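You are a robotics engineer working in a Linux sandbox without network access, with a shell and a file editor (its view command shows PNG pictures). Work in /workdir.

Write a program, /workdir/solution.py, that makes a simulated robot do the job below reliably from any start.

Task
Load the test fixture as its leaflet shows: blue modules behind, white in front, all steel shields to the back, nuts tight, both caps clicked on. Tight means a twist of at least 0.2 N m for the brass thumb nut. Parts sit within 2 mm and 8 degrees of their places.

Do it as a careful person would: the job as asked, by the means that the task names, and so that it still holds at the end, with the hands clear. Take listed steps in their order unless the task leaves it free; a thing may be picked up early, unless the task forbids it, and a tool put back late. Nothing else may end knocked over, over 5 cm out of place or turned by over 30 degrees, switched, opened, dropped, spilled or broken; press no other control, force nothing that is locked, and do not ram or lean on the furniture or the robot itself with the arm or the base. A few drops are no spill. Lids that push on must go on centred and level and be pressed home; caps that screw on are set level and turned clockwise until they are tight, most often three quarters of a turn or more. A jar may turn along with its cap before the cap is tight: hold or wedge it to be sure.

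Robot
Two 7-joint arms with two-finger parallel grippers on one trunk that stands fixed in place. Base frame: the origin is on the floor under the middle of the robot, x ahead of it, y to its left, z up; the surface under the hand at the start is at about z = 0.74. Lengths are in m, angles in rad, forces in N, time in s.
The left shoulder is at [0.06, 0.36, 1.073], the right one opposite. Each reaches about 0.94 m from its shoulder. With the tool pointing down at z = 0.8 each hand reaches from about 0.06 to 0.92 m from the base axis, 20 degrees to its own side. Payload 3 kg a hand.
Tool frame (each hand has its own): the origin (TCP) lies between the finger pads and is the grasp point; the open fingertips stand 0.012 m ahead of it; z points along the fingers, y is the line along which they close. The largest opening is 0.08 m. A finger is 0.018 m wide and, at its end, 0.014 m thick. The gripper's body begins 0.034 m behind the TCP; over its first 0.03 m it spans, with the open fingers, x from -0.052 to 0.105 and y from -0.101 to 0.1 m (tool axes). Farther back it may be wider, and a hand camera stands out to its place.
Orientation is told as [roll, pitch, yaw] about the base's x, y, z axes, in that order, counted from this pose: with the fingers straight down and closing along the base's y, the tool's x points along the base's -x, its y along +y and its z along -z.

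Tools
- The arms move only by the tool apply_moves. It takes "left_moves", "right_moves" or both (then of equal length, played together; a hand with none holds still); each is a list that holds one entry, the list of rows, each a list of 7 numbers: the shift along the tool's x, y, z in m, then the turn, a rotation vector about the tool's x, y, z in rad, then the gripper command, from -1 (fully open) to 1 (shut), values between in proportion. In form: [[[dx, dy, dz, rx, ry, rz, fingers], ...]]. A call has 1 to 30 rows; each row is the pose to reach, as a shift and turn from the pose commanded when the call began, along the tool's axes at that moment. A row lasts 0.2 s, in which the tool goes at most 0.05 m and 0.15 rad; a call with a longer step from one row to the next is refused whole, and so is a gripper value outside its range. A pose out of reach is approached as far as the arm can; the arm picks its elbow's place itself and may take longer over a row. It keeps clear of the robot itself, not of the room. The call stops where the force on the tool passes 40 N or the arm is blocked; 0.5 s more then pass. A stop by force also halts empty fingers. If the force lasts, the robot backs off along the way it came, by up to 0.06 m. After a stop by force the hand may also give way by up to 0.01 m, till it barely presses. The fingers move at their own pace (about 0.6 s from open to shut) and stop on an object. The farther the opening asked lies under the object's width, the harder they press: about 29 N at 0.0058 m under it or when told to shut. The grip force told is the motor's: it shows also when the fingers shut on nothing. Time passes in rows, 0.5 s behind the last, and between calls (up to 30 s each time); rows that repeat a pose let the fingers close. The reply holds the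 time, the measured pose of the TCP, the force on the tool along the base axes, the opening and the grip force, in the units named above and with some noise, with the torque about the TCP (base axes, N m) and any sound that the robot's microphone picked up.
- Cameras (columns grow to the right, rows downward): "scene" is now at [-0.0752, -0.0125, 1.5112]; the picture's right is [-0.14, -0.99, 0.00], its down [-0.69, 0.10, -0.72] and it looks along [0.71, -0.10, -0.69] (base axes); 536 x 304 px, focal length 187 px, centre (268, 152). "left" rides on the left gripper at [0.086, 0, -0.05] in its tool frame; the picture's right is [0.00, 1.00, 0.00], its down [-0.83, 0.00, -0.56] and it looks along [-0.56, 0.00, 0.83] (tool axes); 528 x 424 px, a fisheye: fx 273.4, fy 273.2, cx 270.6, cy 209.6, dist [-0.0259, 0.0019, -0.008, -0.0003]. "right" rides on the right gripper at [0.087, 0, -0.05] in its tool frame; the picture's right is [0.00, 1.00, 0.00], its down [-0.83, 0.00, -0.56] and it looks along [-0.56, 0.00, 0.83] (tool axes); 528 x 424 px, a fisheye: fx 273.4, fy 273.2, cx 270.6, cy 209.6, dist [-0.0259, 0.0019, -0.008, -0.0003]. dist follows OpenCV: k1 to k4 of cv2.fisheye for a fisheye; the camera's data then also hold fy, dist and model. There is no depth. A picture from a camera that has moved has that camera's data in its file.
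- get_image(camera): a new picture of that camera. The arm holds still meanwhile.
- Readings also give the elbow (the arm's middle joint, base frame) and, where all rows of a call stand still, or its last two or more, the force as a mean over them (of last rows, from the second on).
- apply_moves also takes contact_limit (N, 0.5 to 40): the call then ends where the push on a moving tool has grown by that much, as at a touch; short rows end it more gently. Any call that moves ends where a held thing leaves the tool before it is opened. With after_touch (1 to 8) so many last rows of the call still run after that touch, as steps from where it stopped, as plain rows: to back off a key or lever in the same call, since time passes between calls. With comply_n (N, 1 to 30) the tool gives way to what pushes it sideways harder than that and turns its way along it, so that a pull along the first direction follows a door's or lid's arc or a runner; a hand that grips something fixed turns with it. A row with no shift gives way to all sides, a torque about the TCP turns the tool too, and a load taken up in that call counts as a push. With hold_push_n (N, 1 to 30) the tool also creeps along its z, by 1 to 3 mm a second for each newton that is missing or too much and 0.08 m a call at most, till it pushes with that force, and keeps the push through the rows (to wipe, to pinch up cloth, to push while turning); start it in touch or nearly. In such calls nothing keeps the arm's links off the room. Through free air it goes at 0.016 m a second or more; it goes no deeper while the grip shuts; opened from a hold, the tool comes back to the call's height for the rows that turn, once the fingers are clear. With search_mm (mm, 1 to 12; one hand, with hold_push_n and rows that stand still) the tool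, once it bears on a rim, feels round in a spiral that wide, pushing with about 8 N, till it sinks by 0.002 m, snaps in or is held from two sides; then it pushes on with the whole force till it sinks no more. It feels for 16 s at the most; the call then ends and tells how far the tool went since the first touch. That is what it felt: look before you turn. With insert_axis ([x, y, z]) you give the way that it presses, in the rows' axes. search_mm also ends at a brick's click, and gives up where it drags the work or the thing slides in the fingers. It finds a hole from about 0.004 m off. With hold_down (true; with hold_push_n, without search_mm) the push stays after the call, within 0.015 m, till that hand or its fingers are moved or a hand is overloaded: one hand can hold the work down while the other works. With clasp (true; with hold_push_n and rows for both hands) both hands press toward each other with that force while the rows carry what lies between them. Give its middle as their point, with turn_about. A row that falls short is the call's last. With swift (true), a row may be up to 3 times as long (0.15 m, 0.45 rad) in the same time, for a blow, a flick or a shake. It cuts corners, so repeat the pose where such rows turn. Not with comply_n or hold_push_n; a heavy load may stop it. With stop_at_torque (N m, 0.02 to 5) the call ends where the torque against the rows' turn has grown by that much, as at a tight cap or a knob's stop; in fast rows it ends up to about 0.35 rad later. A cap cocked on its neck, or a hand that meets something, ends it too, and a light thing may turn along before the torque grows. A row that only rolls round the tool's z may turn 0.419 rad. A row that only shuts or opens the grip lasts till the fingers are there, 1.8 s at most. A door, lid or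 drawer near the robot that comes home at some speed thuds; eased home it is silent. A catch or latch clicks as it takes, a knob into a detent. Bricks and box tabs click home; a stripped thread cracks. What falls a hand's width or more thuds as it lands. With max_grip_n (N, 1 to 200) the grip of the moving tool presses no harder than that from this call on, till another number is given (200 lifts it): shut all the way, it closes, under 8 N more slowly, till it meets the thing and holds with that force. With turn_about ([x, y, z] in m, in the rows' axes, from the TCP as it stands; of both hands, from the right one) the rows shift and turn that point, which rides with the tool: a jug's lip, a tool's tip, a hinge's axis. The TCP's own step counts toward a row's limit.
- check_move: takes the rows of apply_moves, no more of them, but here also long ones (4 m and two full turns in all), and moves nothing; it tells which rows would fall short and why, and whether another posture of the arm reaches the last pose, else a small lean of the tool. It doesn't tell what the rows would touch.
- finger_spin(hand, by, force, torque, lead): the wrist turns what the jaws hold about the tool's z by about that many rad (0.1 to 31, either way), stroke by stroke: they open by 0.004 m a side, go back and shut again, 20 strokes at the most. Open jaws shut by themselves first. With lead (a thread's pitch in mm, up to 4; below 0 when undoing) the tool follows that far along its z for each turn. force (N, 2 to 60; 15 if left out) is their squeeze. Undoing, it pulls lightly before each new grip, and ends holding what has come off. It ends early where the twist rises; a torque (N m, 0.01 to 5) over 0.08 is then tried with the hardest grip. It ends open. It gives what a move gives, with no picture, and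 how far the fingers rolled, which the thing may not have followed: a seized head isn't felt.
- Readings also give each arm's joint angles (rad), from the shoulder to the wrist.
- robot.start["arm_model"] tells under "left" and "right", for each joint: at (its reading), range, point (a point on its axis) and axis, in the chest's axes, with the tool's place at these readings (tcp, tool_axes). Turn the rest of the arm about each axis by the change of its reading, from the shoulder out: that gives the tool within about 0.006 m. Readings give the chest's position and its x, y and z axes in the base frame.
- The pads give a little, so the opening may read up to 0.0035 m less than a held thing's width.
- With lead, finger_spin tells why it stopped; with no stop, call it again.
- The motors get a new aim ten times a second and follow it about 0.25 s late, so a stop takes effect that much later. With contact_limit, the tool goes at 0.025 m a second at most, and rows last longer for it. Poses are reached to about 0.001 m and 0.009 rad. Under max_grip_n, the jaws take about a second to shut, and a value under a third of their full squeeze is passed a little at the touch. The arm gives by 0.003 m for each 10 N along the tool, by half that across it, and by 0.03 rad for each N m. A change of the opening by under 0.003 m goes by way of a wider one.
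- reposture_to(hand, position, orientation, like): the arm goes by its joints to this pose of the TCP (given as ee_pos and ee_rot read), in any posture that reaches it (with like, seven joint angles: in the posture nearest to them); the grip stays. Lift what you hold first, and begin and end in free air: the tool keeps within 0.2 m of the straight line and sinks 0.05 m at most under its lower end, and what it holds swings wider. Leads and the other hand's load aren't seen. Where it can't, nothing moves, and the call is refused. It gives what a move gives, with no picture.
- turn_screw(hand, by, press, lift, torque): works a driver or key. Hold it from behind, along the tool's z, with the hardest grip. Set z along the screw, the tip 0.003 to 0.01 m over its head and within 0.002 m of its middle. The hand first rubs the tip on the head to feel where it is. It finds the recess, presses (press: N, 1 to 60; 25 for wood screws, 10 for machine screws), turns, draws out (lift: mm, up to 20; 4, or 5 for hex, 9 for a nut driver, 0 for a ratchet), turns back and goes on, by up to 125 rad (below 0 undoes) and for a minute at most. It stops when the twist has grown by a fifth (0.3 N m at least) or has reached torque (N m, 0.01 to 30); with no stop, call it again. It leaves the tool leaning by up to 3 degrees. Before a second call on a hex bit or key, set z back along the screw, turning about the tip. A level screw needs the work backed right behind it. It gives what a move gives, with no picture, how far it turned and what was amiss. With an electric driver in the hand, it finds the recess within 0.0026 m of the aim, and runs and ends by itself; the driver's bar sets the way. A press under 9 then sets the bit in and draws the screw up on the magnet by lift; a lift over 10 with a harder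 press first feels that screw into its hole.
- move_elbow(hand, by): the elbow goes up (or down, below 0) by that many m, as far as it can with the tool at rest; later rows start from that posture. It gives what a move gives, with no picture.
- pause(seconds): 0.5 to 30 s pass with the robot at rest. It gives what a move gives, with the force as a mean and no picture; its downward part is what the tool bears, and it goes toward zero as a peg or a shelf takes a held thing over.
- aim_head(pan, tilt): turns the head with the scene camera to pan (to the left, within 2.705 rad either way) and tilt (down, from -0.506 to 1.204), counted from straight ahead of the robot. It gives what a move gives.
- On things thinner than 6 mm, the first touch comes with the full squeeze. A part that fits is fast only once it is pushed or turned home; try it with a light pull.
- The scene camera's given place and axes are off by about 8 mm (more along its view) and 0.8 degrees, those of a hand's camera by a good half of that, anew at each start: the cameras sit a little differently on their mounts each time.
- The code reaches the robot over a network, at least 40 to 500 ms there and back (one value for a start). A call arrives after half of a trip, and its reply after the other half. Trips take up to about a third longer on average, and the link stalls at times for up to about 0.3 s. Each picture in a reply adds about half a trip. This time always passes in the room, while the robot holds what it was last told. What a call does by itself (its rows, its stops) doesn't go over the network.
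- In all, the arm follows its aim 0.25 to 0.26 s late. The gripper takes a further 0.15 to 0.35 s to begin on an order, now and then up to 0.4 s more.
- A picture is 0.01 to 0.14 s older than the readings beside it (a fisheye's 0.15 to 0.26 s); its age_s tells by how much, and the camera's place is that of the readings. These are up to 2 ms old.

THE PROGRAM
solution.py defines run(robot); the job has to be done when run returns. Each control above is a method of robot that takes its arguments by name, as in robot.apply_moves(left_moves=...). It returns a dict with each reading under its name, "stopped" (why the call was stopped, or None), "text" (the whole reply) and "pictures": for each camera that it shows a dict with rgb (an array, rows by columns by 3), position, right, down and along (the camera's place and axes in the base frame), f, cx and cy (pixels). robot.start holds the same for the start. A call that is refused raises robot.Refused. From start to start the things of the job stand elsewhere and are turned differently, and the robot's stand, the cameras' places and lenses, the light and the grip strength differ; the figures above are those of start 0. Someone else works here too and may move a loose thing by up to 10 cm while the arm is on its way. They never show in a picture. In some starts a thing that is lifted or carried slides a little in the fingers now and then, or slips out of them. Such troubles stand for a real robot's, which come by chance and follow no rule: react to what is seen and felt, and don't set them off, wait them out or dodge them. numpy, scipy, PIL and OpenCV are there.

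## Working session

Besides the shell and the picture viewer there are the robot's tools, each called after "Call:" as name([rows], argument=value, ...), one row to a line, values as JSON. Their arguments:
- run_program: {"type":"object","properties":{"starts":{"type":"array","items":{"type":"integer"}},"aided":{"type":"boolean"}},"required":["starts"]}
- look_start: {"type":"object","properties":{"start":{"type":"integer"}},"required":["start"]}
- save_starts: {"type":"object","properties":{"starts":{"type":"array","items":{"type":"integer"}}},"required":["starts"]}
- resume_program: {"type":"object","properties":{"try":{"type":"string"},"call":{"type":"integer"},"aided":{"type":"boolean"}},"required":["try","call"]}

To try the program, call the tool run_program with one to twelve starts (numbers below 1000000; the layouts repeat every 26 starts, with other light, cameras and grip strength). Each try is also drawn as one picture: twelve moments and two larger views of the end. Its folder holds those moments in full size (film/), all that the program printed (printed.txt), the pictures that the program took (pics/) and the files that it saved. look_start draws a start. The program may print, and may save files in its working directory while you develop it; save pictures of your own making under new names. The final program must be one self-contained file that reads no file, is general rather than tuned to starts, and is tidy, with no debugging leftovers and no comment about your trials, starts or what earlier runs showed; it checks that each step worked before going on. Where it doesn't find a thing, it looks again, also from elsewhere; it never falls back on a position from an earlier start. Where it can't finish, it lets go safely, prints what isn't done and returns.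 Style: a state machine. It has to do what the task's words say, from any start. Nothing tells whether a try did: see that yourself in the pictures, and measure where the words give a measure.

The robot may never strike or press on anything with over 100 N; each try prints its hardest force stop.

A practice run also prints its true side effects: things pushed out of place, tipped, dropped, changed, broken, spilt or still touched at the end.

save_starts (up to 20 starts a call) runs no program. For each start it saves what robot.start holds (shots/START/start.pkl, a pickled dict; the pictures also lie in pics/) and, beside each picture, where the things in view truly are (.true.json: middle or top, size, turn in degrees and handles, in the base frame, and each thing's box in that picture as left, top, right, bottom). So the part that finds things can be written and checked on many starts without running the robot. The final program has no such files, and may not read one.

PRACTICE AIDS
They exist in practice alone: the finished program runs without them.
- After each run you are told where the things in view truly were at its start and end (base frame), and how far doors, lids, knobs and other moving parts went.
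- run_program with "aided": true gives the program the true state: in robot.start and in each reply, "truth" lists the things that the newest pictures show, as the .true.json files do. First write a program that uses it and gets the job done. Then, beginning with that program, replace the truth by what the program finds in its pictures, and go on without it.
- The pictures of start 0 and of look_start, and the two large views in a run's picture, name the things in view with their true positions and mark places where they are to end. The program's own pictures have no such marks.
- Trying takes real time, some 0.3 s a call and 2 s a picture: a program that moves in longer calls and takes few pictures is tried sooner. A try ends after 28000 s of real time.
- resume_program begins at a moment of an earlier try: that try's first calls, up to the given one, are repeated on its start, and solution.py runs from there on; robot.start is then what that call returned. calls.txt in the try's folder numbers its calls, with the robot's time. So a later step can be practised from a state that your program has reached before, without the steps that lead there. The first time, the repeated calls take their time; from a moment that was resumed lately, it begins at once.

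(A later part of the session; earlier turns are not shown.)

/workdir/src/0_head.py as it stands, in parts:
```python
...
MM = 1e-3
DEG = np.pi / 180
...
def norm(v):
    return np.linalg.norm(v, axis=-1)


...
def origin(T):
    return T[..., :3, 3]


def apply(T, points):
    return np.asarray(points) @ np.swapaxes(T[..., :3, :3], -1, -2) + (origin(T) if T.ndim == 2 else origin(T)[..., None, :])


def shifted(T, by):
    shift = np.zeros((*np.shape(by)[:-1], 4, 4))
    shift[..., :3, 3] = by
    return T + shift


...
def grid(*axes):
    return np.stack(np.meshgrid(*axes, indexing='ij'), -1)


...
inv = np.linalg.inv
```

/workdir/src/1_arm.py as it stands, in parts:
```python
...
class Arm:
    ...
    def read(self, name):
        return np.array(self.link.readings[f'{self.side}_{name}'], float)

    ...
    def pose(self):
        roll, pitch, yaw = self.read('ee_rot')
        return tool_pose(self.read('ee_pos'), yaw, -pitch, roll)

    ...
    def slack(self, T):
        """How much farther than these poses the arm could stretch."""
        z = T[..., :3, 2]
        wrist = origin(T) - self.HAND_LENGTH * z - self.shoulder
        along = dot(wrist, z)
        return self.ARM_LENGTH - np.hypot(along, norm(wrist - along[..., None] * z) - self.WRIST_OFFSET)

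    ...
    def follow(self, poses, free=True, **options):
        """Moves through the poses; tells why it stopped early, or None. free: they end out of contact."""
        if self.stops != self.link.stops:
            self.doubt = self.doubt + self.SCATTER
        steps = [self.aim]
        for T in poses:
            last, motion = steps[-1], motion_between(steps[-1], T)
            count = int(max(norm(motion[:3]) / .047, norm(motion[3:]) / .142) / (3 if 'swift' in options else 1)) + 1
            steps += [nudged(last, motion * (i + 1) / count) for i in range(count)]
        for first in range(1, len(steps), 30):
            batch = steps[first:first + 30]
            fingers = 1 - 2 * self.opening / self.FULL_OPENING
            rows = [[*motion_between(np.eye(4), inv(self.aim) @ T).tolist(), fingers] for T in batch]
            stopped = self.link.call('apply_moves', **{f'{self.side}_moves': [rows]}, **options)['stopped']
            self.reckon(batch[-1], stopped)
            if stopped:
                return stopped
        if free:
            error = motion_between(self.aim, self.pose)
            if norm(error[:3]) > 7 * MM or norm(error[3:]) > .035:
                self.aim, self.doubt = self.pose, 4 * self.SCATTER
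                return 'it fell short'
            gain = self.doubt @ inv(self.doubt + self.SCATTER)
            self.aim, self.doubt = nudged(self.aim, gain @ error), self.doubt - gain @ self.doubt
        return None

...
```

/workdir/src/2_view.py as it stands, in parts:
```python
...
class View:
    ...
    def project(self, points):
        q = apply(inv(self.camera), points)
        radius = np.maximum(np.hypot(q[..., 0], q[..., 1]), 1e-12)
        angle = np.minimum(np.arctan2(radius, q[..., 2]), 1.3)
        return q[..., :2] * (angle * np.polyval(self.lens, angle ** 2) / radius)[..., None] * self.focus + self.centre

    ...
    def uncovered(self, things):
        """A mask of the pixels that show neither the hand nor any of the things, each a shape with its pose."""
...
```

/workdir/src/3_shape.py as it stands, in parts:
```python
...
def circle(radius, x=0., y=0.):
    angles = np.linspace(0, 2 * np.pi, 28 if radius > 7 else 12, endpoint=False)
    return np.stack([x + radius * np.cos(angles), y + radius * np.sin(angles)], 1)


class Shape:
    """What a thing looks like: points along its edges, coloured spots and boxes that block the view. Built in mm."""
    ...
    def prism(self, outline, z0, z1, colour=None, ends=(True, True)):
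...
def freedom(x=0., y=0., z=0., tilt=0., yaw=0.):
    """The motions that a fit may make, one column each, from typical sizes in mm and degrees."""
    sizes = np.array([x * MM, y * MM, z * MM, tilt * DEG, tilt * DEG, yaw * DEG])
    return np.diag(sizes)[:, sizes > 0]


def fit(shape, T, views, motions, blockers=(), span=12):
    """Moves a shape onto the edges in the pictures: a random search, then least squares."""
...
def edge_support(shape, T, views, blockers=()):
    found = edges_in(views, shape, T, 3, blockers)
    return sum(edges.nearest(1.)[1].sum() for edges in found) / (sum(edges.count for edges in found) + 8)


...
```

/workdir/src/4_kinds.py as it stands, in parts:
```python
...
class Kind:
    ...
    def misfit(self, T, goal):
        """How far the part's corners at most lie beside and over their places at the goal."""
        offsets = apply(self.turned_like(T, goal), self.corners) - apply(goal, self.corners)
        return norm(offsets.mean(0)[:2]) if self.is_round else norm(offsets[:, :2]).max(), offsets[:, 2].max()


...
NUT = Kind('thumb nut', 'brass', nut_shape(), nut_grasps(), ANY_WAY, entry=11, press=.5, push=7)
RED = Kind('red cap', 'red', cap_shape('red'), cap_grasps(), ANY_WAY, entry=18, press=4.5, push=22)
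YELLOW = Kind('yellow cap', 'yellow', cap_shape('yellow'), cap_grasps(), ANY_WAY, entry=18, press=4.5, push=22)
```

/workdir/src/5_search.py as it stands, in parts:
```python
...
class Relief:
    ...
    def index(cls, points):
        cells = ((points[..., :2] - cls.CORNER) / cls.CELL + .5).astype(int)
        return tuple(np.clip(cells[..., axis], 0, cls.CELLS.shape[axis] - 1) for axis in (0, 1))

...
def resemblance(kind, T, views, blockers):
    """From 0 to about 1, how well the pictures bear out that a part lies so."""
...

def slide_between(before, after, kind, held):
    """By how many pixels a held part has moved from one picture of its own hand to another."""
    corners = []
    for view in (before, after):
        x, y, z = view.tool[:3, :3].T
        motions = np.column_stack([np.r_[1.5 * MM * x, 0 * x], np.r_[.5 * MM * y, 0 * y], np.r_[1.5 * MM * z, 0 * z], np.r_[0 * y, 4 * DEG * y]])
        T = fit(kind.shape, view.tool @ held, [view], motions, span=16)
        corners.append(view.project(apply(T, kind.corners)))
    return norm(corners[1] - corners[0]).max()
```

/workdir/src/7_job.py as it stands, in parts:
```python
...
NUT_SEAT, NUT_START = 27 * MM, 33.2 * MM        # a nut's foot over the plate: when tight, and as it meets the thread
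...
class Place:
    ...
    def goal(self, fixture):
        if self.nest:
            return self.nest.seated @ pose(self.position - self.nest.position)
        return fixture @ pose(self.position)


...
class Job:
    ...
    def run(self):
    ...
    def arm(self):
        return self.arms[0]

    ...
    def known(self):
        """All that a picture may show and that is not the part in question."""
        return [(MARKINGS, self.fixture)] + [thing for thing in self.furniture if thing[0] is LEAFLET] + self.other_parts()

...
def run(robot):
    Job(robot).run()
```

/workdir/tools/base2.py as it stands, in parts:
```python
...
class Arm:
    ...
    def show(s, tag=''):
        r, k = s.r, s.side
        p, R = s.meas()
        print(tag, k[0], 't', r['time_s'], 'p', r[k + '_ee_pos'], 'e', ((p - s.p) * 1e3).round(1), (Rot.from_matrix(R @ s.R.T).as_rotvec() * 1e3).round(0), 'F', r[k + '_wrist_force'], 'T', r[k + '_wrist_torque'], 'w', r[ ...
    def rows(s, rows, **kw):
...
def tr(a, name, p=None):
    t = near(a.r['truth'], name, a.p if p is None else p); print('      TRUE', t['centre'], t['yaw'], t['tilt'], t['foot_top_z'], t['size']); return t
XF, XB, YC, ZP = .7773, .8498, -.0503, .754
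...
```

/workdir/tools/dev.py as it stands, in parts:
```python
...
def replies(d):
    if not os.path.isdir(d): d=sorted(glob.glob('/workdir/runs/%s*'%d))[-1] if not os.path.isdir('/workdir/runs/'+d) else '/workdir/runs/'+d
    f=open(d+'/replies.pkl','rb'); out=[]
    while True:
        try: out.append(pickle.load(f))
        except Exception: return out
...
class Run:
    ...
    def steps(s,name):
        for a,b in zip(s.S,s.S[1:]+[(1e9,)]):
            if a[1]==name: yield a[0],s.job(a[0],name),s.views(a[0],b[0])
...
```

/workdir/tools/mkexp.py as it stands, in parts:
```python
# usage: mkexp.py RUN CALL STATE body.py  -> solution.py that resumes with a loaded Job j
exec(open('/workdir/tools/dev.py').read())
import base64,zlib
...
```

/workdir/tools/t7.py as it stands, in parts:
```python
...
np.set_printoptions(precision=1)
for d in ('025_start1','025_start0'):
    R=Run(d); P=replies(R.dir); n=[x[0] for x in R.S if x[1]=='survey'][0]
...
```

```bash
cd /workdir; grep -n "no. 2 blue module: done" -A42 runs/025_start1/log.txt | grep -v "stopped in" | cut -c1-170; python3 - <<'E'
exec(open('tools/dev.py').read())
R=replies('025_start1'); run=Run('025_start1')
for n,j,_ in run.steps('insert'):
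  if 200<n<300:
    tool=j.carry.target@j.carry.grasp; print(n,j.arm.side,'tool',origin(tool)*1e3,'target',origin(j.carry.target)*1e3,'slack',j.arm.slack(tool))
    for i in range(n-1,n+11):
        nm,kw,r=R[i]
        if nm!='apply_moves': continue
        s=j.arm.side; p=np.array(r[s+'_ee_pos']); t=min([t for t in r['truth'] if 'blue' in t['name']],key=lambda t:norm(np.array(t['centre'])-p))
        print('  ',i,(p-origin(tool))*1e3,r[s+'_wrist_force'],t['centre'],t['yaw'],t['tilt'],[(t['centre'],t['yaw']) for t in r['truth'] if 'nest' in t['name']][:1], r[s+'_elbow'])
E
```

```text
37:no. 2 blue module: done
38-  #178-184 t392 c1 inspect match=0.89 at [833.6 295.3 746.9] yaw -6.6 tilt 0.0 TRUE[-1.6  0.7  1.1] y-6 t0
39-  #184-184 t392 c0 plan left via head -7 z [5. 0.] at [ 0.   0.  14.5] -> [678.  22.] -90
40-  #184-188 t399 c0 pick hover=[1.05, 0.69] w 13.8 g 37
41-  #192-196 t415 c0 inspect match=0.91 at [678.7  23.3 742.9] yaw -90.1 tilt 0.0 TRUE[-0.7 -0.3  1.1] y270 t0
42-  #196-196 t415 c0 plan right final head 90 z [25. -0.] at [ 0.   0.  16.5] -> [850.3 -52. ] -0
43-  #196-202 t429 c0 pick hover=[0.5, 0.85] w 13.9 g 37
44-  #203-204 t435 c0 check_grasp slid=0.75 at [850.3 -51.9 774.8] yaw 0.0 tilt 0.2 TRUE[-0.3 -0.1  2.2] y0 t1
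50-  #204-214 t450 c0 insert short=3.7
51-no. 3 blue module: the part does not go in
52-  #218-222 t466 c1 inspect match=0.9 at [680.3  24.5 742.9] yaw -90.0 tilt 0.0 TRUE[-0.3  0.5  1.1] y270 t0
53-  #222-222 t466 c0 plan right final head -270 z [20. -0.] at [ 0.   0.  16.2] -> [850.3 -52. ] -0
54-  #222-227 t473 c0 pick hover=[0.68, 0.82] w 13.8 g 37
55-  #228-229 t479 c0 check_grasp slid=0.81 at [851.1 -51.5 777.9] yaw -0.2 tilt 0.5 TRUE[-0.1 -0.5  2.1] y0 t1
61-  #229-239 t495 c0 insert short=3.2
62-no. 3 blue module: the part does not go in
63-  #243-247 t511 c1 inspect match=0.9 at [685.1  26.1 742.9] yaw -90.3 tilt 0.0 TRUE[-0.1 -0.1  1.1] y270 t0
64-  #247-247 t511 c0 plan right final head 90 z [20. -0.] at [ 0.   0.  16.2] -> [850.3 -52. ] -0
66-  #247-250 t516 c0 pick hover=[0.54, 0.79] w 25.2 g 0
67-no. 3 blue module: the fingers met something on the way down
68-  #250-254 t522 c1 inspect match=0.91 at [685.2  26.  742.9] yaw -90.2 tilt 0.0 TRUE[-0.2 -0.   1.1] y270 t0
69-  #254-254 t522 c0 plan right final head 90 z [25. -0.] at [ 0.   0.  16.5] -> [850.3 -52. ] -0
71-  #254-257 t527 c0 pick hover=[0.42, 0.84] w 25.2 g 0
72-no. 3 blue module: the fingers met something on the way down
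73-  #257-261 t534 c1 inspect match=0.92 at [685.2  25.9 742.9] yaw -90.1 tilt 0.0 TRUE[-0.2  0.1  1.1] y270 t0
74-  #261-261 t534 c0 plan right final head 90 z [20. -0.] at [ 0.   0.  16.2] -> [850.3 -52. ] -0
76-  #261-264 t539 c0 pick hover=[0.31, 0.83] w 25.2 g 0
77-no. 3 blue module: the fingers met something on the way down
78-  #264-268 t545 c1 inspect match=0.89 at [685.1  26.1 742.9] yaw -90.4 tilt 0.0 TRUE[-0.1 -0.1  1.1] y270 t0
79-  #268-268 t545 c0 plan right final head 90 z [25. -0.] at [ 0.   0.  16.5] -> [850.3 -52. ] -0
204 right tool [850.33 -51.99 776.9 ] target [850.27 -51.99 761.46] slack 0.018618025472253996
   203 [-0.03  0.09  9.9 ] [-0.4, -0.1, 0.0] [0.85, -0.052, 0.777] -90.0 1 [([0.85, -0.051, 0.763], -90.0)] [0.3798, -0.2977, 1.0656]
   205 [-0.73 -0.11  4.9 ] [0.1, -0.1, -0.3] [0.849, -0.052, 0.771] -90.0 1 [([0.85, -0.051, 0.763], -90.0)] [0.3807, -0.2965, 1.0618]
   206 [0.17 0.19 2.1 ] [-1.8, 0.5, -0.1] [0.85, -0.052, 0.769] -90.0 0 [([0.85, -0.051, 0.763], -90.0)] [0.3805, -0.2947, 1.0601]
   207 [1.17 0.69 6.8 ] [-0.2, -0.2, -0.6] [0.851, -0.051, 0.773] -90.0 1 [([0.85, -0.051, 0.763], -90.0)] [0.3781, -0.2944, 1.0596]
   208 [2.47 0.49 3.8 ] [0.3, 0.6, -0.1] [0.853, -0.051, 0.77] -90.0 1 [([0.85, -0.051, 0.763], -90.0)] [0.3791, -0.2925, 1.0585]
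   209 [ 0.57 -0.11  5.7 ] [-0.2, 0.8, 0.2] [0.851, -0.052, 0.772] -90.0 1 [([0.85, -0.051, 0.763], -90.0)] [0.3798, -0.2953, 1.0591]
   210 [0.37 0.69 2.7 ] [-0.6, 0.5, 0.6] [0.851, -0.051, 0.769] -90.0 1 [([0.85, -0.051, 0.763], -90.0)] [0.3792, -0.296, 1.0588]
   211 [2.27 1.99 6.8 ] [0.3, 0.7, -0.4] [0.852, -0.05, 0.773] -90.0 1 [([0.85, -0.051, 0.763], -90.0)] [0.3795, -0.2941, 1.0597]
   212 [1.97 1.89 3.6 ] [0.7, 0.2, 0.3] [0.852, -0.05, 0.77] -90.0 1 [([0.85, -0.051, 0.763], -90.0)] [0.3787, -0.2929, 1.058]
   213 [ 2.37 -0.51  5.9 ] [-0.2, -0.3, 0.2] [0.853, -0.052, 0.773] -90.0 1 [([0.85, -0.051, 0.763], -90.0)] [0.38, -0.2942, 1.0605]
   214 [ 2.47 -0.41  3.7 ] [0.5, -0.1, 1.1] [0.853, -0.052, 0.77] -90.0 1 [([0.85, -0.051, 0.763], -90.0)] [0.3793, -0.295, 1.057]
229 right tool [850.49 -51.99 777.5 ] target [850.27 -51.99 761.46] slack 0.008403217774736182
   228 [ 0.71  0.39 13.  ] [-0.2, -0.2, 0.0] [0.851, -0.052, 0.78] -90.0 1 [([0.85, -0.051, 0.763], -90.0)] [0.3766, -0.2791, 1.0558]
   230 [ 1.11 -0.01  7.3 ] [0.8, 0.1, 0.5] [0.851, -0.052, 0.774] -90.0 1 [([0.85, -0.051, 0.763], -90.0)] [0.3764, -0.2759, 1.0529]
   231 [1.71 0.59 3.5 ] [0.3, 0.2, 0.5] [0.852, -0.051, 0.77] -90.0 1 [([0.85, -0.051, 0.763], -90.0)] [0.3707, -0.2751, 1.0465]
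   232 [2.71 0.69 6.4 ] [-0.3, 0.6, -0.6] [0.853, -0.051, 0.773] -90.0 1 [([0.85, -0.051, 0.763], -90.0)] [0.3714, -0.2765, 1.0464]
   233 [3.51 1.39 3.2 ] [0.2, 0.0, -0.3] [0.854, -0.051, 0.77] -90.0 1 [([0.85, -0.051, 0.763], -90.0)] [0.3723, -0.2695, 1.0452]
   234 [1.31 0.89 6.4 ] [0.1, 0.1, -0.2] [0.852, -0.051, 0.773] -90.0 1 [([0.85, -0.051, 0.763], -90.0)] [0.374, -0.2736, 1.0533]
   235 [1.01 1.09 3.2 ] [0.2, -0.4, 0.4] [0.852, -0.051, 0.77] -90.0 1 [([0.85, -0.051, 0.763], -90.0)] [0.3778, -0.2804, 1.0508]
   236 [2.41 1.89 6.1 ] [-0.5, 0.6, 0.3] [0.853, -0.05, 0.773] -90.0 1 [([0.85, -0.051, 0.763], -90.0)] [0.3753, -0.2749, 1.0504]
   237 [3.21 2.19 3.3 ] [-0.8, -0.4, 0.4] [0.854, -0.05, 0.77] -90.0 1 [([0.85, -0.051, 0.763], -90.0)] [0.375, -0.273, 1.0438]
   238 [ 3.01 -0.41  6.2 ] [-0.1, -0.7, 0.1] [0.853, -0.052, 0.773] -90.0 1 [([0.85, -0.051, 0.763], -90.0)] [0.3737, -0.2745, 1.0523]
   239 [3.11 0.09 3.2 ] [-0.5, -0.4, -0.2] [0.854, -0.052, 0.77] -90.0 1 [([0.85, -0.051, 0.763], -90.0)] [0.3727, -0.2751, 1.0464]
289 right tool [850.03 -51.99 776.6 ] target [850.27 -51.99 761.46] slack 0.008665776535723091
   288 [-0.03  1.29 11.4 ] [0.7, -0.6, 0.1] [0.85, -0.051, 0.779] -90.0 0 [([0.85, -0.051, 0.763], -90.0)] [0.3748, -0.2726, 1.0635]
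   290 [-0.33  0.49  5.9 ] [-0.4, -0.5, 0.2] [0.85, -0.051, 0.773] -90.0 0 [([0.85, -0.051, 0.763], -90.0)] [0.3741, -0.2736, 1.0559]
   291 [-0.13  0.39  0.1 ] [-0.5, 1.0, 0.3] [0.85, -0.052, 0.767] -90.0 0 [([0.85, -0.051, 0.763], -90.0)] [0.3735, -0.2685, 1.0499]
   292 [-0.13  0.39  0.1 ] [0.5, 0.1, 2.9] [0.85, -0.052, 0.766] -90.0 0 [([0.85, -0.051, 0.763], -90.0)] [0.3735, -0.2685, 1.0499]
   293 [ 0.97 -0.61 30.  ] [-0.3, -0.8, 0.5] [0.85, -0.052, 0.766] -90.0 0 [([0.85, -0.051, 0.763], -90.0)] [0.3749, -0.2787, 1.0754]
   294 [ 17.67 -41.51  44.1 ] [0.4, -0.4, -0.3] [0.85, -0.09, 0.766] -90.0 0 [([0.85, -0.051, 0.763], -90.0)] [0.3838, -0.317, 1.1056]
   295 [ 17.57 -41.51  44.  ] [0.3, 0.4, -0.2] [0.85, -0.09, 0.766] -90.0 0 [([0.85, -0.051, 0.763], -90.0)] [0.3838, -0.317, 1.1056]
   297 [-28.13  37.09  44.9 ] [0.4, -0.3, 0.4] [0.85, -0.052, 0.766] -90.0 0 [([0.85, -0.051, 0.763], -90.0)] [0.3741, -0.2884, 1.1315]
   299 [-349.33 -509.31  221.9 ] [0.2, 0.1, -0.5] [0.85, -0.128, 0.766] -90.0 0 [([0.85, -0.051, 0.763], -90.0)] [0.115, -0.3576, 1.395]
```

```bash
cd /workdir; cat > /tmp/b.py <<'E'
exec(open('tools/dev.py').read())
ims=[]
for d in ('025_start0','025_start1'):
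    run=Run(d)
    for n,j,V in run.steps('check_grasp'):
        kind=j.part.kind; held=inv(j.carry.grasp); before=[v for v in run.V if v.n<=n][-1]; after=V[0]
        def mot(view,k=1):
            x,y,z=view.tool[:3,:3].T
            return k*np.column_stack([np.r_[1.5*MM*x,0*x],np.r_[.5*MM*y,0*y],np.r_[1.5*MM*z,0*z],np.r_[0*y,4*DEG*y]])
        h1=inv(before.tool)@fit(kind.shape,before.tool@held,[before],mot(before,.3))
        same=after.tool@h1; T=fit(kind.shape,same,[after],mot(after),span=16)
        px=norm(after.project(apply(T,kind.corners))-after.project(apply(same,kind.corners))).max()
        tr=[]
        for v in (before,after):
            c=apply(v.tool@held,kind.middle); L=[t for t in v.truth if all(w in t['name'] for w in kind.name.split()) and norm(np.array(t['centre'])-c)<.02]
            tr.append((np.array(L[0]['centre'])-c)@v.tool[:3,:3]*1e3 if L else np.full(3,np.nan)); tl=L[0]['tilt'] if L else -1
        print(d[-1],n,kind.name[:5],'old %.1f new %.1f'%(slide_between(before,after,kind,held),px),'sup %.2f %.2f %.2f'%(edge_support(kind.shape,before.tool@h1,[before]),edge_support(kind.shape,same,[after]),edge_support(kind.shape,T,[after])),np.round(tr[1]-tr[0],1),tl)
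E
python3 /tmp/b.py; grep -B3 -A3 "slipped out" runs/025_start0/log.txt | cut -c1-150 | head -16
```

```text
0 175 blue  old 2.1 new 1.7 sup 0.58 0.58 0.63 [-0.8 -0.  -0. ] 0
0 208 blue  old 1.3 new 1.1 sup 0.57 0.61 0.61 [-0.2 -0.6  0.4] 0
0 256 blue  old 5.5 new 4.2 sup 0.55 0.51 0.69 [-0.4 -0.2  0.4] 0
0 271 blue  old 5.4 new 4.9 sup 0.57 0.29 0.68 [0.5 0.2 2.2] 1
0 286 blue  old 5.1 new 4.1 sup 0.52 0.47 0.68 [-0.1 -0.4  0.4] 0
0 313 blue  old 1.4 new 1.4 sup 0.51 0.61 0.68 [-0.1  0.1 -0.4] 0
0 347 blue  old 0.8 new 0.9 sup 0.67 0.66 0.71 [ 0.2 -1.1  0.2] 0
0 369 blue  old 1.6 new 1.3 sup 0.61 0.53 0.57 [-0.  -0.5  0.1] 0
0 402 white old 2.0 new 3.5 sup 0.56 0.38 0.62 [-0.1 -0.   0.5] 0
0 417 white old 5.2 new 1.5 sup 0.54 0.52 0.60 [ 0.5 -0.5 -0.2] 0
0 432 white old 5.7 new 1.6 sup 0.52 0.50 0.61 [ 0.6  0.6 -0.3] 0
0 447 white old 1.3 new 2.2 sup 0.58 0.46 0.56 [0.2 0.8 0.2] 0
0 494 white old 5.9 new 1.7 sup 0.60 0.43 0.60 [ 0.5  0.3 -0.2] 0
0 527 white old 7.5 new 3.8 sup 0.56 0.45 0.61 [-0.1 -0.5 -0.4] 0
0 560 white old 0.6 new 1.6 sup 0.57 0.46 0.51 [-0.3 -0.5  0.5] 0
0 593 white old 5.2 new 1.8 sup 0.50 0.44 0.56 [ 0.1 -0.5  0.5] 0
0 610 white old 1.7 new 1.6 sup 0.56 0.46 0.53 [-0.3  0.3  0.7] 0
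0 627 white old 3.1 new 3.3 sup 0.57 0.40 0.57 [-0.1  0.7  0. ] 0
0 744 thumb old 1.5 new 3.2 sup 0.48 0.45 0.58 [nan nan nan] -1
0 995 thumb old 0.6 new 1.4 sup 0.49 0.60 0.71 [ 0.2 -0.2 -0.1] 0
0 1166 thumb old 0.2 new 0.7 sup 0.52 0.57 0.58 [nan nan nan] 0
0 1341 thumb old 2.5 new 2.2 sup 0.51 0.44 0.53 [ 0.3  0.4 -0. ] 0
0 1735 red c old 0.8 new 1.9 sup 0.54 0.30 0.46 [-0.7  0.1  0.5] 0
0 1755 yello old 0.7 new 2.9 sup 0.41 0.33 0.63 [nan nan nan] -1
0 1774 yello old 0.6 new 3.5 sup 0.34 0.44 0.60 [nan nan nan] -1
1 135 blue  old 0.7 new 1.8 sup 0.59 0.51 0.64 [-0.3  0.4 -0.7] 0
1 169 blue  old 0.8 new 1.0 sup 0.60 0.59 0.63 [-0.2 -0.5  0.4] 0
1 203 blue  old 0.8 new 1.7 sup 0.59 0.51 0.60 [-0.4  0.5 -0.3] 1
1 228 blue  old 0.8 new 1.5 sup 0.63 0.48 0.64 [0.3 0.6 0.1] 1
1 288 blue  old 0.9 new 2.2 sup 0.59 0.44 0.65 [ 0.1  0.7 -0.6] 0
1 323 blue  old 0.8 new 1.4 sup 0.68 0.47 0.63 [ 0.  -0.6  0.1] 0
1 357 blue  old 0.9 new 0.9 sup 0.60 0.56 0.62 [-0.5  0.1  0.3] 0
1 390 white old 6.3 new 4.8 sup 0.45 0.49 0.62 [ 0.5  0.1 -0.4] 0
1 409 white old 9.0 new 4.3 sup 0.39 0.46 0.60 [-0.1 -0.5  0.9] 1
1 424 white old 8.5 new 3.7 sup 0.55 0.40 0.62 [ 0.2 -0.2  0.7] 0
1 457 white old 2.5 new 1.8 sup 0.50 0.45 0.57 [-0.5  0.  -0.3] 0
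1 472 white old 2.6 new 3.6 sup 0.56 0.40 0.63 [-0.6 -0.  -0.1] 0
1 505 white old 2.2 new 3.1 sup 0.55 0.40 0.62 [-0.2 -0.6 -0.3] 0
1 520 white old 3.5 new 2.5 sup 0.55 0.38 0.56 [-0.5  0.4  0.3] 0
1 552 white old 0.3 new 1.6 sup 0.48 0.51 0.59 [-0.   0.1 -0.6] 0
1 583 white old 1.1 new 3.0 sup 0.48 0.33 0.59 [0.5 0.3 0.1] 0
1 651 thumb old 1.3 new 2.1 sup 0.54 0.52 0.69 [nan nan nan] -1
1 850 thumb old 0.6 new 2.0 sup 0.50 0.58 0.66 [0.5 0.1 0.7] 1
1 1021 thumb old 0.1 new 2.7 sup 0.51 0.50 0.62 [nan nan nan] -1
1 1188 thumb old 3.4 new 3.3 sup 0.44 0.42 0.52 [ 1.3 -0.5  0.2] 0
1 1205 thumb old 2.1 new 1.0 sup 0.42 0.45 0.50 [-0.3  0.6  0.2] 0
1 1364 red c old 2.5 new 3.4 sup 0.36 0.21 0.50 [nan nan nan] -1
1 1383 yello old 2.1 new 4.0 sup 0.38 0.39 0.59 [nan nan nan] -1
  #286-287 t602 c0 check_grasp slid=5.08 at [847.9 -50.1 777.7] yaw -0.0 tilt 0.1 TRUE[0.1 0.1 1.3] y0 t0
no. 3 blue module: the part has slid in the fingers
      #288 stopped in row 19 (right hand): the held thi  [0.0, 0.1, -0.1]
no. 3 blue module: the part slipped out of the fingers
  #289-293 t614 c1 inspect match=0.84 at [693.  110.  743.4] yaw 55.7 tilt 0.0 TRUE[0.  0.  0.6] y56 t0
  #293-293 t614 c0 plan left via head -34 z [-0. -5.] at [ 0.   0.  14.5] -> [678. 124.] 60
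  #293-298 t630 c0 pick hover=[2.42, 0.78] w 25.2 g 29
--
  #461-461 t959 c0 plan left via head -9 z [-0.  0.] at [ 0.   0.  13.8] -> [678.  22.] 90
  #461-465 t966 c0 pick hover=[1.42, 0.53] w 14.2 g 29
      #466 stopped in row 8 (left hand): the held thing  [-0.3, 0.0, 1.2]
no. 2 white module: the part slipped out of the fingers
  #467-471 t976 c1 inspect match=0.72 at [790.2 201.  747.4] yaw 171.4 tilt 0.0 TRUE[-0.2  1.   0.6] y171 t0
no. 2 white module: the part lies elsewhere than it did
  #471-475 t982 c0 inspect match=0.68 at [790.4 200.7 747.4] yaw 171.6 tilt 0.0 TRUE[-0.4  1.3  0.6] y171 t0
--
```

```bash
cd /workdir; python3 - <<'E'
p='src/5_search.py'; s=open(p).read()
s=s[:s.index('def slide_between')]+'''def slide_between(before, after, kind, held):
    """By how many pixels a held part has moved from one picture of its own hand to another."""
    mask = before.uncovered([]) - before.uncovered([(kind.shape, before.tool @ held)])
    rows, columns = np.nonzero(cv2.erode(mask, np.ones((5, 5))))
    outlines = []
    for view in (before, after):
        gradient = sum(way * ndimage.gaussian_filter(np.log(view.image + 20), (1, 1, 0), order)
                       for way, order in ((1, (0, 1, 0)), (1j, (1, 0, 0))))
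        direction = (gradient ** 2).sum(-1)
        outlines.append(direction / (abs(direction) + .002))
    shifts = grid(*[np.arange(-20, 21)] * 2).reshape(-1, 2)
    pattern, padded = outlines[0][rows, columns], np.pad(outlines[1], 20)
    return norm(max(shifts, key=lambda shift: np.vdot(pattern, padded[rows + shift[0] + 20, columns + shift[1] + 20]).real))
'''
open(p,'w').write(s)
E
cat > /tmp/b.py <<'E'
exec(open('tools/dev.py').read())
for d in sys.argv[1:]:
    run=Run(d); o=[]
    for n,j,V in run.steps('check_grasp'):
        kind=j.part.kind; held=inv(j.carry.grasp); before=[v for v in run.V if v.n<=n][-1]; after=V[0]
        o.append('%d%s:%.1f'%(n,kind.name[:1],slide_between(before,after,kind,held)))
    print(*o)
E
time python3 /tmp/b.py 025_start0 025_start1
```

```text
175b:0.0 208b:0.0 256b:0.0 271b:5.0 286b:0.0 313b:0.0 347b:19.4 369b:1.0 402w:0.0 417w:0.0 432w:0.0 447w:0.0 494w:0.0 527w:0.0 560w:0.0 593w:19.4 610w:18.2 627w:0.0 744t:0.0 995t:0.0 1166t:0.0 1341t:0.0 1735r:0.0 1755y:0.0 1774y:0.0
135b:1.0 169b:0.0 203b:1.0 228b:1.0 288b:1.0 323b:0.0 357b:20.2 390w:0.0 409w:0.0 424w:0.0 457w:0.0 472w:0.0 505w:0.0 520w:0.0 552w:17.0 583w:1.0 651t:0.0 850t:0.0 1021t:0.0 1188t:0.0 1205t:0.0 1364r:0.0 1383y:0.0
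real	0m11.328s
user	0m8.592s
sys	0m2.906s
```

```bash
cd /workdir; python3 - <<'E'
p='src/5_search.py'; s=open(p).read()
s=s[:s.index('def slide_between')]+'''def slide_between(before, after, kind, held):
    """By how many pixels a held part has moved from one picture of its own hand to another."""
    mask = before.uncovered([]) - before.uncovered([(kind.shape, before.tool @ held)])
    rows, columns = np.nonzero(cv2.erode(mask, np.ones((5, 5))))
    slopes = []
    for view in (before, after):
        slope = np.dstack([ndimage.gaussian_filter(np.log(view.image + 20), (1, 1, 0), order) for order in ((0, 1, 0), (1, 0, 0))])
        slopes.append(slope / (norm(slope)[..., None] + .04))
    shifts = grid(*[np.arange(-20, 21)] * 2).reshape(-1, 2)
    pattern, padded = slopes[0][rows, columns], np.pad(slopes[1], ((20, 20), (20, 20), (0, 0)))
    return norm(min(shifts, key=lambda shift: ((padded[rows + shift[0] + 20, columns + shift[1] + 20] - pattern) ** 2).sum()))
'''
open(p,'w').write(s)
E
time python3 /tmp/b.py 025_start0 025_start1
```

```text
175b:0.0 208b:0.0 256b:0.0 271b:5.0 286b:0.0 313b:0.0 347b:0.0 369b:0.0 402w:0.0 417w:0.0 432w:0.0 447w:0.0 494w:0.0 527w:0.0 560w:0.0 593w:0.0 610w:0.0 627w:0.0 744t:1.0 995t:1.0 1166t:0.0 1341t:0.0 1735r:0.0 1755y:0.0 1774y:0.0
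135b:0.0 169b:1.0 203b:1.0 228b:1.0 288b:1.0 323b:1.0 357b:0.0 390w:0.0 409w:0.0 424w:0.0 457w:0.0 472w:0.0 505w:0.0 520w:0.0 552w:2.0 583w:1.0 651t:1.0 850t:1.0 1021t:0.0 1188t:0.0 1205t:0.0 1364r:0.0 1383y:0.0
real	0m10.879s
user	0m8.464s
sys	0m2.595s
```

```bash
cd /workdir; cat > /tmp/c.py <<'E'
exec(open('tools/dev.py').read())
for d in sys.argv[1:]:
    run=Run(d)
    for n,j,V in run.steps('check'):
        kind=j.part.kind; known=j.known(); goal=shifted(j.place.goal(j.fixture),(NUT_START-NUT_SEAT)*Z*(kind is NUT))
        angle=.7 if kind.is_bar else 4; yaw=angle*(not kind.is_round); o=[]
        wrong=goal@inv(pose((.8*MM,0,1.7*MM),(.7*DEG*X if kind.is_bar else 7.3*DEG*Y)))
        for g in (goal,wrong,shifted(goal,-3.3*MM*Z)):
            L=fit(kind.shape,g,V,freedom(.6,.6,yaw=yaw/3),known); F=fit(kind.shape,g,V,freedom(1.2,1.2,1.5,angle,yaw),known)
            o.append('L %.2f b%.1f F %+.2f b%.1f o%4.1f'%(resemblance(kind,L,V,known),kind.misfit(L,g)[0]*1e3,resemblance(kind,F,V,known)-resemblance(kind,L,V,known),*np.array(kind.misfit(F,g))*1e3))
        print('%4d'%n,kind.name[:3],' | '.join(o))
E
time python3 /tmp/c.py 025_start0 025_start1
```

```text
  98 nes L 0.78 b1.1 F +0.02 b1.2 o 0.2 | L 0.68 b2.2 F +0.12 b1.1 o 3.6 | L 0.57 b1.5 F +0.22 b1.2 o 3.5
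 147 nes L 0.82 b0.3 F +0.04 b0.8 o 0.1 | L 0.77 b2.4 F +0.08 b1.6 o 3.3 | L 0.71 b1.8 F +0.15 b0.8 o 3.3
 180 blu L 0.72 b0.4 F +0.00 b0.4 o 0.2 | L 0.34 b1.3 F +0.39 b1.3 o 3.4 | L 0.29 b2.2 F +0.43 b0.4 o 3.5
 215 blu L 0.59 b0.6 F +0.02 b0.5 o 0.2 | L 0.17 b1.1 F +0.44 b2.0 o 3.7 | L 0.31 b2.1 F +0.30 b0.5 o 3.5
 318 blu L 0.63 b0.5 F +0.12 b0.6 o 0.8 | L 0.32 b1.1 F +0.44 b1.0 o 3.9 | L 0.24 b1.6 F +0.49 b0.6 o 4.1
 352 blu L 0.69 b0.7 F +0.05 b0.6 o 0.6 | L 0.35 b1.7 F +0.40 b1.4 o 3.9 | L 0.28 b1.2 F +0.45 b0.6 o 3.9
 374 blu L 0.57 b1.4 F +0.03 b1.7 o 0.5 | L 0.16 b1.8 F +0.43 b2.0 o 3.8 | L 0.11 b0.8 F +0.47 b1.6 o 3.6
 452 whi L 0.79 b1.6 F +0.05 b1.9 o 0.7 | L 0.58 b1.0 F +0.17 b1.3 o 3.0 | L 0.72 b1.1 F +0.12 b1.8 o 3.8
 499 whi L 0.70 b1.7 F +0.03 b1.8 o 0.9 | L 0.33 b1.6 F +0.41 b2.6 o 3.4 | L 0.42 b2.2 F +0.32 b1.9 o 4.3
 532 whi L 0.62 b1.3 F +0.01 b0.9 o 0.9 | L 0.40 b3.5 F +0.23 b2.1 o 3.9 | L 0.19 b1.5 F +0.44 b0.8 o 4.2
 565 whi L 0.65 b1.3 F +0.02 b1.1 o 0.6 | L 0.43 b3.6 F +0.24 b2.5 o 3.7 | L 0.20 b1.5 F +0.47 b1.1 o 4.0
 632 whi L 0.66 b0.9 F +0.03 b0.9 o 0.8 | L 0.42 b2.6 F +0.27 b2.3 o 3.5 | L 0.21 b1.3 F +0.49 b1.0 o 4.2
 655 con L 0.94 b0.7 F +0.04 b1.1 o-0.5 | L 0.89 b3.8 F +0.09 b1.8 o 2.8 | L 0.76 b2.8 F +0.22 b1.1 o 2.8
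 729 con L 0.93 b1.0 F +0.01 b1.1 o 0.0 | L 0.83 b2.5 F +0.10 b1.6 o 3.3 | L 0.71 b1.7 F +0.23 b1.1 o 3.2
 749 thu L 0.85 b0.7 F +0.03 b0.3 o-0.3 | L 0.46 b2.4 F +0.42 b1.3 o 3.2 | L 0.29 b0.2 F +0.59 b0.3 o 3.0
1000 thu L 0.84 b0.9 F +0.11 b0.5 o-0.6 | L 0.64 b2.0 F +0.30 b1.2 o 2.8 | L 0.54 b1.9 F +0.40 b0.4 o 2.6
1171 thu L 0.86 b0.4 F +0.05 b0.2 o-0.4 | L 0.62 b2.8 F +0.30 b1.7 o 2.9 | L 0.54 b2.7 F +0.37 b0.3 o 2.8
1346 thu L 0.91 b0.5 F +0.09 b0.3 o-0.8 | L 0.72 b2.1 F +0.28 b1.4 o 2.6 | L 0.67 b1.8 F +0.33 b0.3 o 2.5
1740 red L 0.46 b1.9 F +0.24 b0.5 o 1.9 | L 0.26 b1.5 F +0.44 b1.9 o 4.8 | L 0.30 b1.0 F +0.40 b0.5 o 5.1
1760 yel L 0.55 b0.6 F +0.15 b0.6 o 2.5 | L 0.34 b2.1 F +0.41 b2.0 o 4.4 | L 0.33 b0.7 F +0.41 b0.3 o 5.0
1779 yel L 0.55 b0.9 F +0.21 b0.2 o 1.7 | L 0.27 b1.1 F +0.48 b2.2 o 4.6 | L 0.34 b0.6 F +0.41 b0.3 o 5.0
  84 nes L 0.68 b0.9 F +0.02 b1.3 o 0.7 | L 0.59 b2.9 F +0.12 b1.7 o 4.0 | L 0.49 b2.1 F +0.22 b1.3 o 4.0
 107 nes L 0.75 b0.8 F +0.04 b0.9 o 0.4 | L 0.68 b2.0 F +0.10 b1.6 o 3.7 | L 0.63 b1.8 F +0.16 b1.0 o 3.7
 140 blu L 0.87 b1.0 F +0.00 b1.1 o 0.3 | L 0.55 b1.6 F +0.32 b2.2 o 3.6 | L 0.67 b1.2 F +0.20 b1.1 o 3.5
 174 blu L 0.89 b0.6 F +0.00 b0.6 o 0.3 | L 0.64 b2.2 F +0.25 b2.1 o 3.8 | L 0.68 b1.1 F +0.21 b0.6 o 3.6
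 293 blu L 0.68 b0.9 F +0.01 b0.8 o 0.3 | L 0.18 b0.9 F +0.51 b2.3 o 3.6 | L 0.25 b0.3 F +0.44 b0.9 o 3.7
 328 blu L 0.66 b0.5 F +0.02 b0.7 o 0.5 | L 0.24 b1.1 F +0.45 b1.1 o 3.7 | L 0.21 b1.4 F +0.47 b0.6 o 3.8
 362 blu L 0.57 b0.7 F +0.06 b0.8 o 0.7 | L 0.14 b1.0 F +0.49 b1.7 o 4.1 | L 0.26 b0.3 F +0.37 b0.8 o 4.0
 395 whi L 0.76 b0.5 F -0.00 b1.0 o 2.6 | L 0.51 b1.5 F +0.24 b1.5 o 2.6 | L 0.65 b2.2 F +0.14 b0.6 o 3.4
 429 whi L 0.73 b0.5 F +0.01 b1.2 o 2.0 | L 0.47 b2.0 F +0.27 b1.8 o 2.8 | L 0.61 b2.3 F +0.14 b0.6 o 3.7
 477 whi L 0.68 b1.4 F +0.02 b1.0 o 0.8 | L 0.14 b0.5 F +0.57 b2.4 o 3.7 | L 0.21 b1.8 F +0.50 b1.2 o 4.0
 525 whi L 0.65 b1.2 F +0.06 b1.2 o 0.9 | L 0.40 b3.5 F +0.30 b2.3 o 3.6 | L 0.22 b1.4 F +0.49 b1.3 o 4.2
 557 whi L 0.81 b0.6 F -0.01 b0.8 o 0.6 | L 0.65 b2.5 F +0.13 b2.2 o 3.9 | L 0.69 b1.7 F +0.10 b0.7 o 3.7
 588 whi L 0.78 b1.2 F +0.02 b1.2 o 0.6 | L 0.54 b0.5 F +0.26 b2.6 o 3.9 | L 0.45 b0.8 F +0.35 b1.2 o 4.1
 613 con L 0.85 b0.3 F +0.01 b0.7 o 0.0 | L 0.75 b3.3 F +0.11 b1.5 o 3.4 | L 0.62 b2.5 F +0.24 b0.7 o 3.3
 636 con L 0.82 b0.7 F +0.01 b1.1 o 0.3 | L 0.73 b2.7 F +0.10 b1.8 o 3.5 | L 0.63 b1.9 F +0.20 b1.2 o 3.6
 660 thu L 0.77 b1.1 F +0.16 b0.1 o-0.7 | L 0.59 b2.3 F +0.35 b1.7 o 2.6 | L 0.40 b2.8 F +0.53 b0.2 o 2.5
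 855 thu L 0.76 b0.7 F +0.13 b0.3 o-0.7 | L 0.56 b2.1 F +0.33 b1.6 o 2.7 | L 0.51 b2.4 F +0.38 b0.3 o 2.5
1026 thu L 0.88 b0.7 F +0.07 b0.1 o-0.6 | L 0.66 b2.4 F +0.29 b1.4 o 2.8 | L 0.55 b2.3 F +0.40 b0.1 o 2.7
1210 thu L 0.88 b0.9 F +0.12 b0.3 o-0.6 | L 0.71 b2.2 F +0.28 b1.3 o 2.8 | L 0.62 b1.3 F +0.37 b0.3 o 2.6
1369 red L 0.51 b0.9 F +0.15 b0.8 o 1.8 | L 0.24 b1.9 F +0.39 b2.2 o 4.4 | L 0.24 b2.1 F +0.41 b0.6 o 4.9
1388 yel L 0.57 b0.5 F +0.11 b0.2 o 1.4 | L 0.39 b2.5 F +0.30 b2.1 o 3.4 | L 0.30 b1.5 F +0.39 b0.2 o 4.6
real	0m20.499s
user	0m29.643s
sys	0m2.739s
```

```bash
cd /workdir; cat > /tmp/d.py <<'E'
exec(open('tools/dev.py').read())
C=[]
for d in ('025_start0','025_start1'):
    run=Run(d)
    for st in ('inspect','check'):
        for n,j,V in run.steps(st):
            if j.part.kind in (RED,YELLOW): C.append((st,j.part.kind,j.part.pose if st=='inspect' else j.place.goal(j.fixture),V,j.known()))
    print([ (t['size'],t['foot_top_z']) for v in run.V for t in v.truth or [] if 'cap' in t['name']][-1:])
for st,kind,T,V,known in C:
    S={(h,r):edge_support(sh,fit(sh,T,V,freedom(1,1),known),V,known) for h in (22,22.5,23,23.5,24,24.5) for r in (8.5,8.8,9.1) for sh in [Shape(2.5).prism(circle(r),0,h)]}
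    print(st,kind.name,[(k,round(S[k],2)) for k in sorted(S,key=S.get)[::-1][:3]],round(S[22,8.8],2))
E
python3 /tmp/d.py
```

```text
[([0.019, 0.018, 0.024], [0.755, 0.779])]
[([0.019, 0.018, 0.024], [0.755, 0.779])]
inspect red cap [((22, 9.1), np.float64(0.78)), ((22, 8.8), np.float64(0.75)), ((22.5, 8.8), np.float64(0.75))] 0.75
inspect yellow cap [((22, 9.1), np.float64(0.66)), ((22.5, 9.1), np.float64(0.65)), ((22.5, 8.8), np.float64(0.59))] 0.58
inspect yellow cap [((22, 9.1), np.float64(0.6)), ((22.5, 9.1), np.float64(0.59)), ((23, 9.1), np.float64(0.55))] 0.54
check red cap [((23.5, 9.1), np.float64(0.65)), ((24, 9.1), np.float64(0.64)), ((23, 9.1), np.float64(0.58))] 0.39
check yellow cap [((23.5, 9.1), np.float64(0.73)), ((23, 9.1), np.float64(0.7)), ((24, 9.1), np.float64(0.68))] 0.44
check yellow cap [((23.5, 9.1), np.float64(0.74)), ((23, 9.1), np.float64(0.7)), ((24, 9.1), np.float64(0.7))] 0.44
inspect red cap [((22, 9.1), np.float64(0.73)), ((22, 8.8), np.float64(0.72)), ((22.5, 8.8), np.float64(0.69))] 0.72
inspect yellow cap [((22, 9.1), np.float64(0.69)), ((22.5, 9.1), np.float64(0.67)), ((22.5, 8.8), np.float64(0.61))] 0.6
check red cap [((23.5, 9.1), np.float64(0.65)), ((24, 9.1), np.float64(0.62)), ((23, 9.1), np.float64(0.61))] 0.41
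check yellow cap [((22.5, 9.1), np.float64(0.65)), ((22, 9.1), np.float64(0.64)), ((23, 9.1), np.float64(0.61))] 0.45
```

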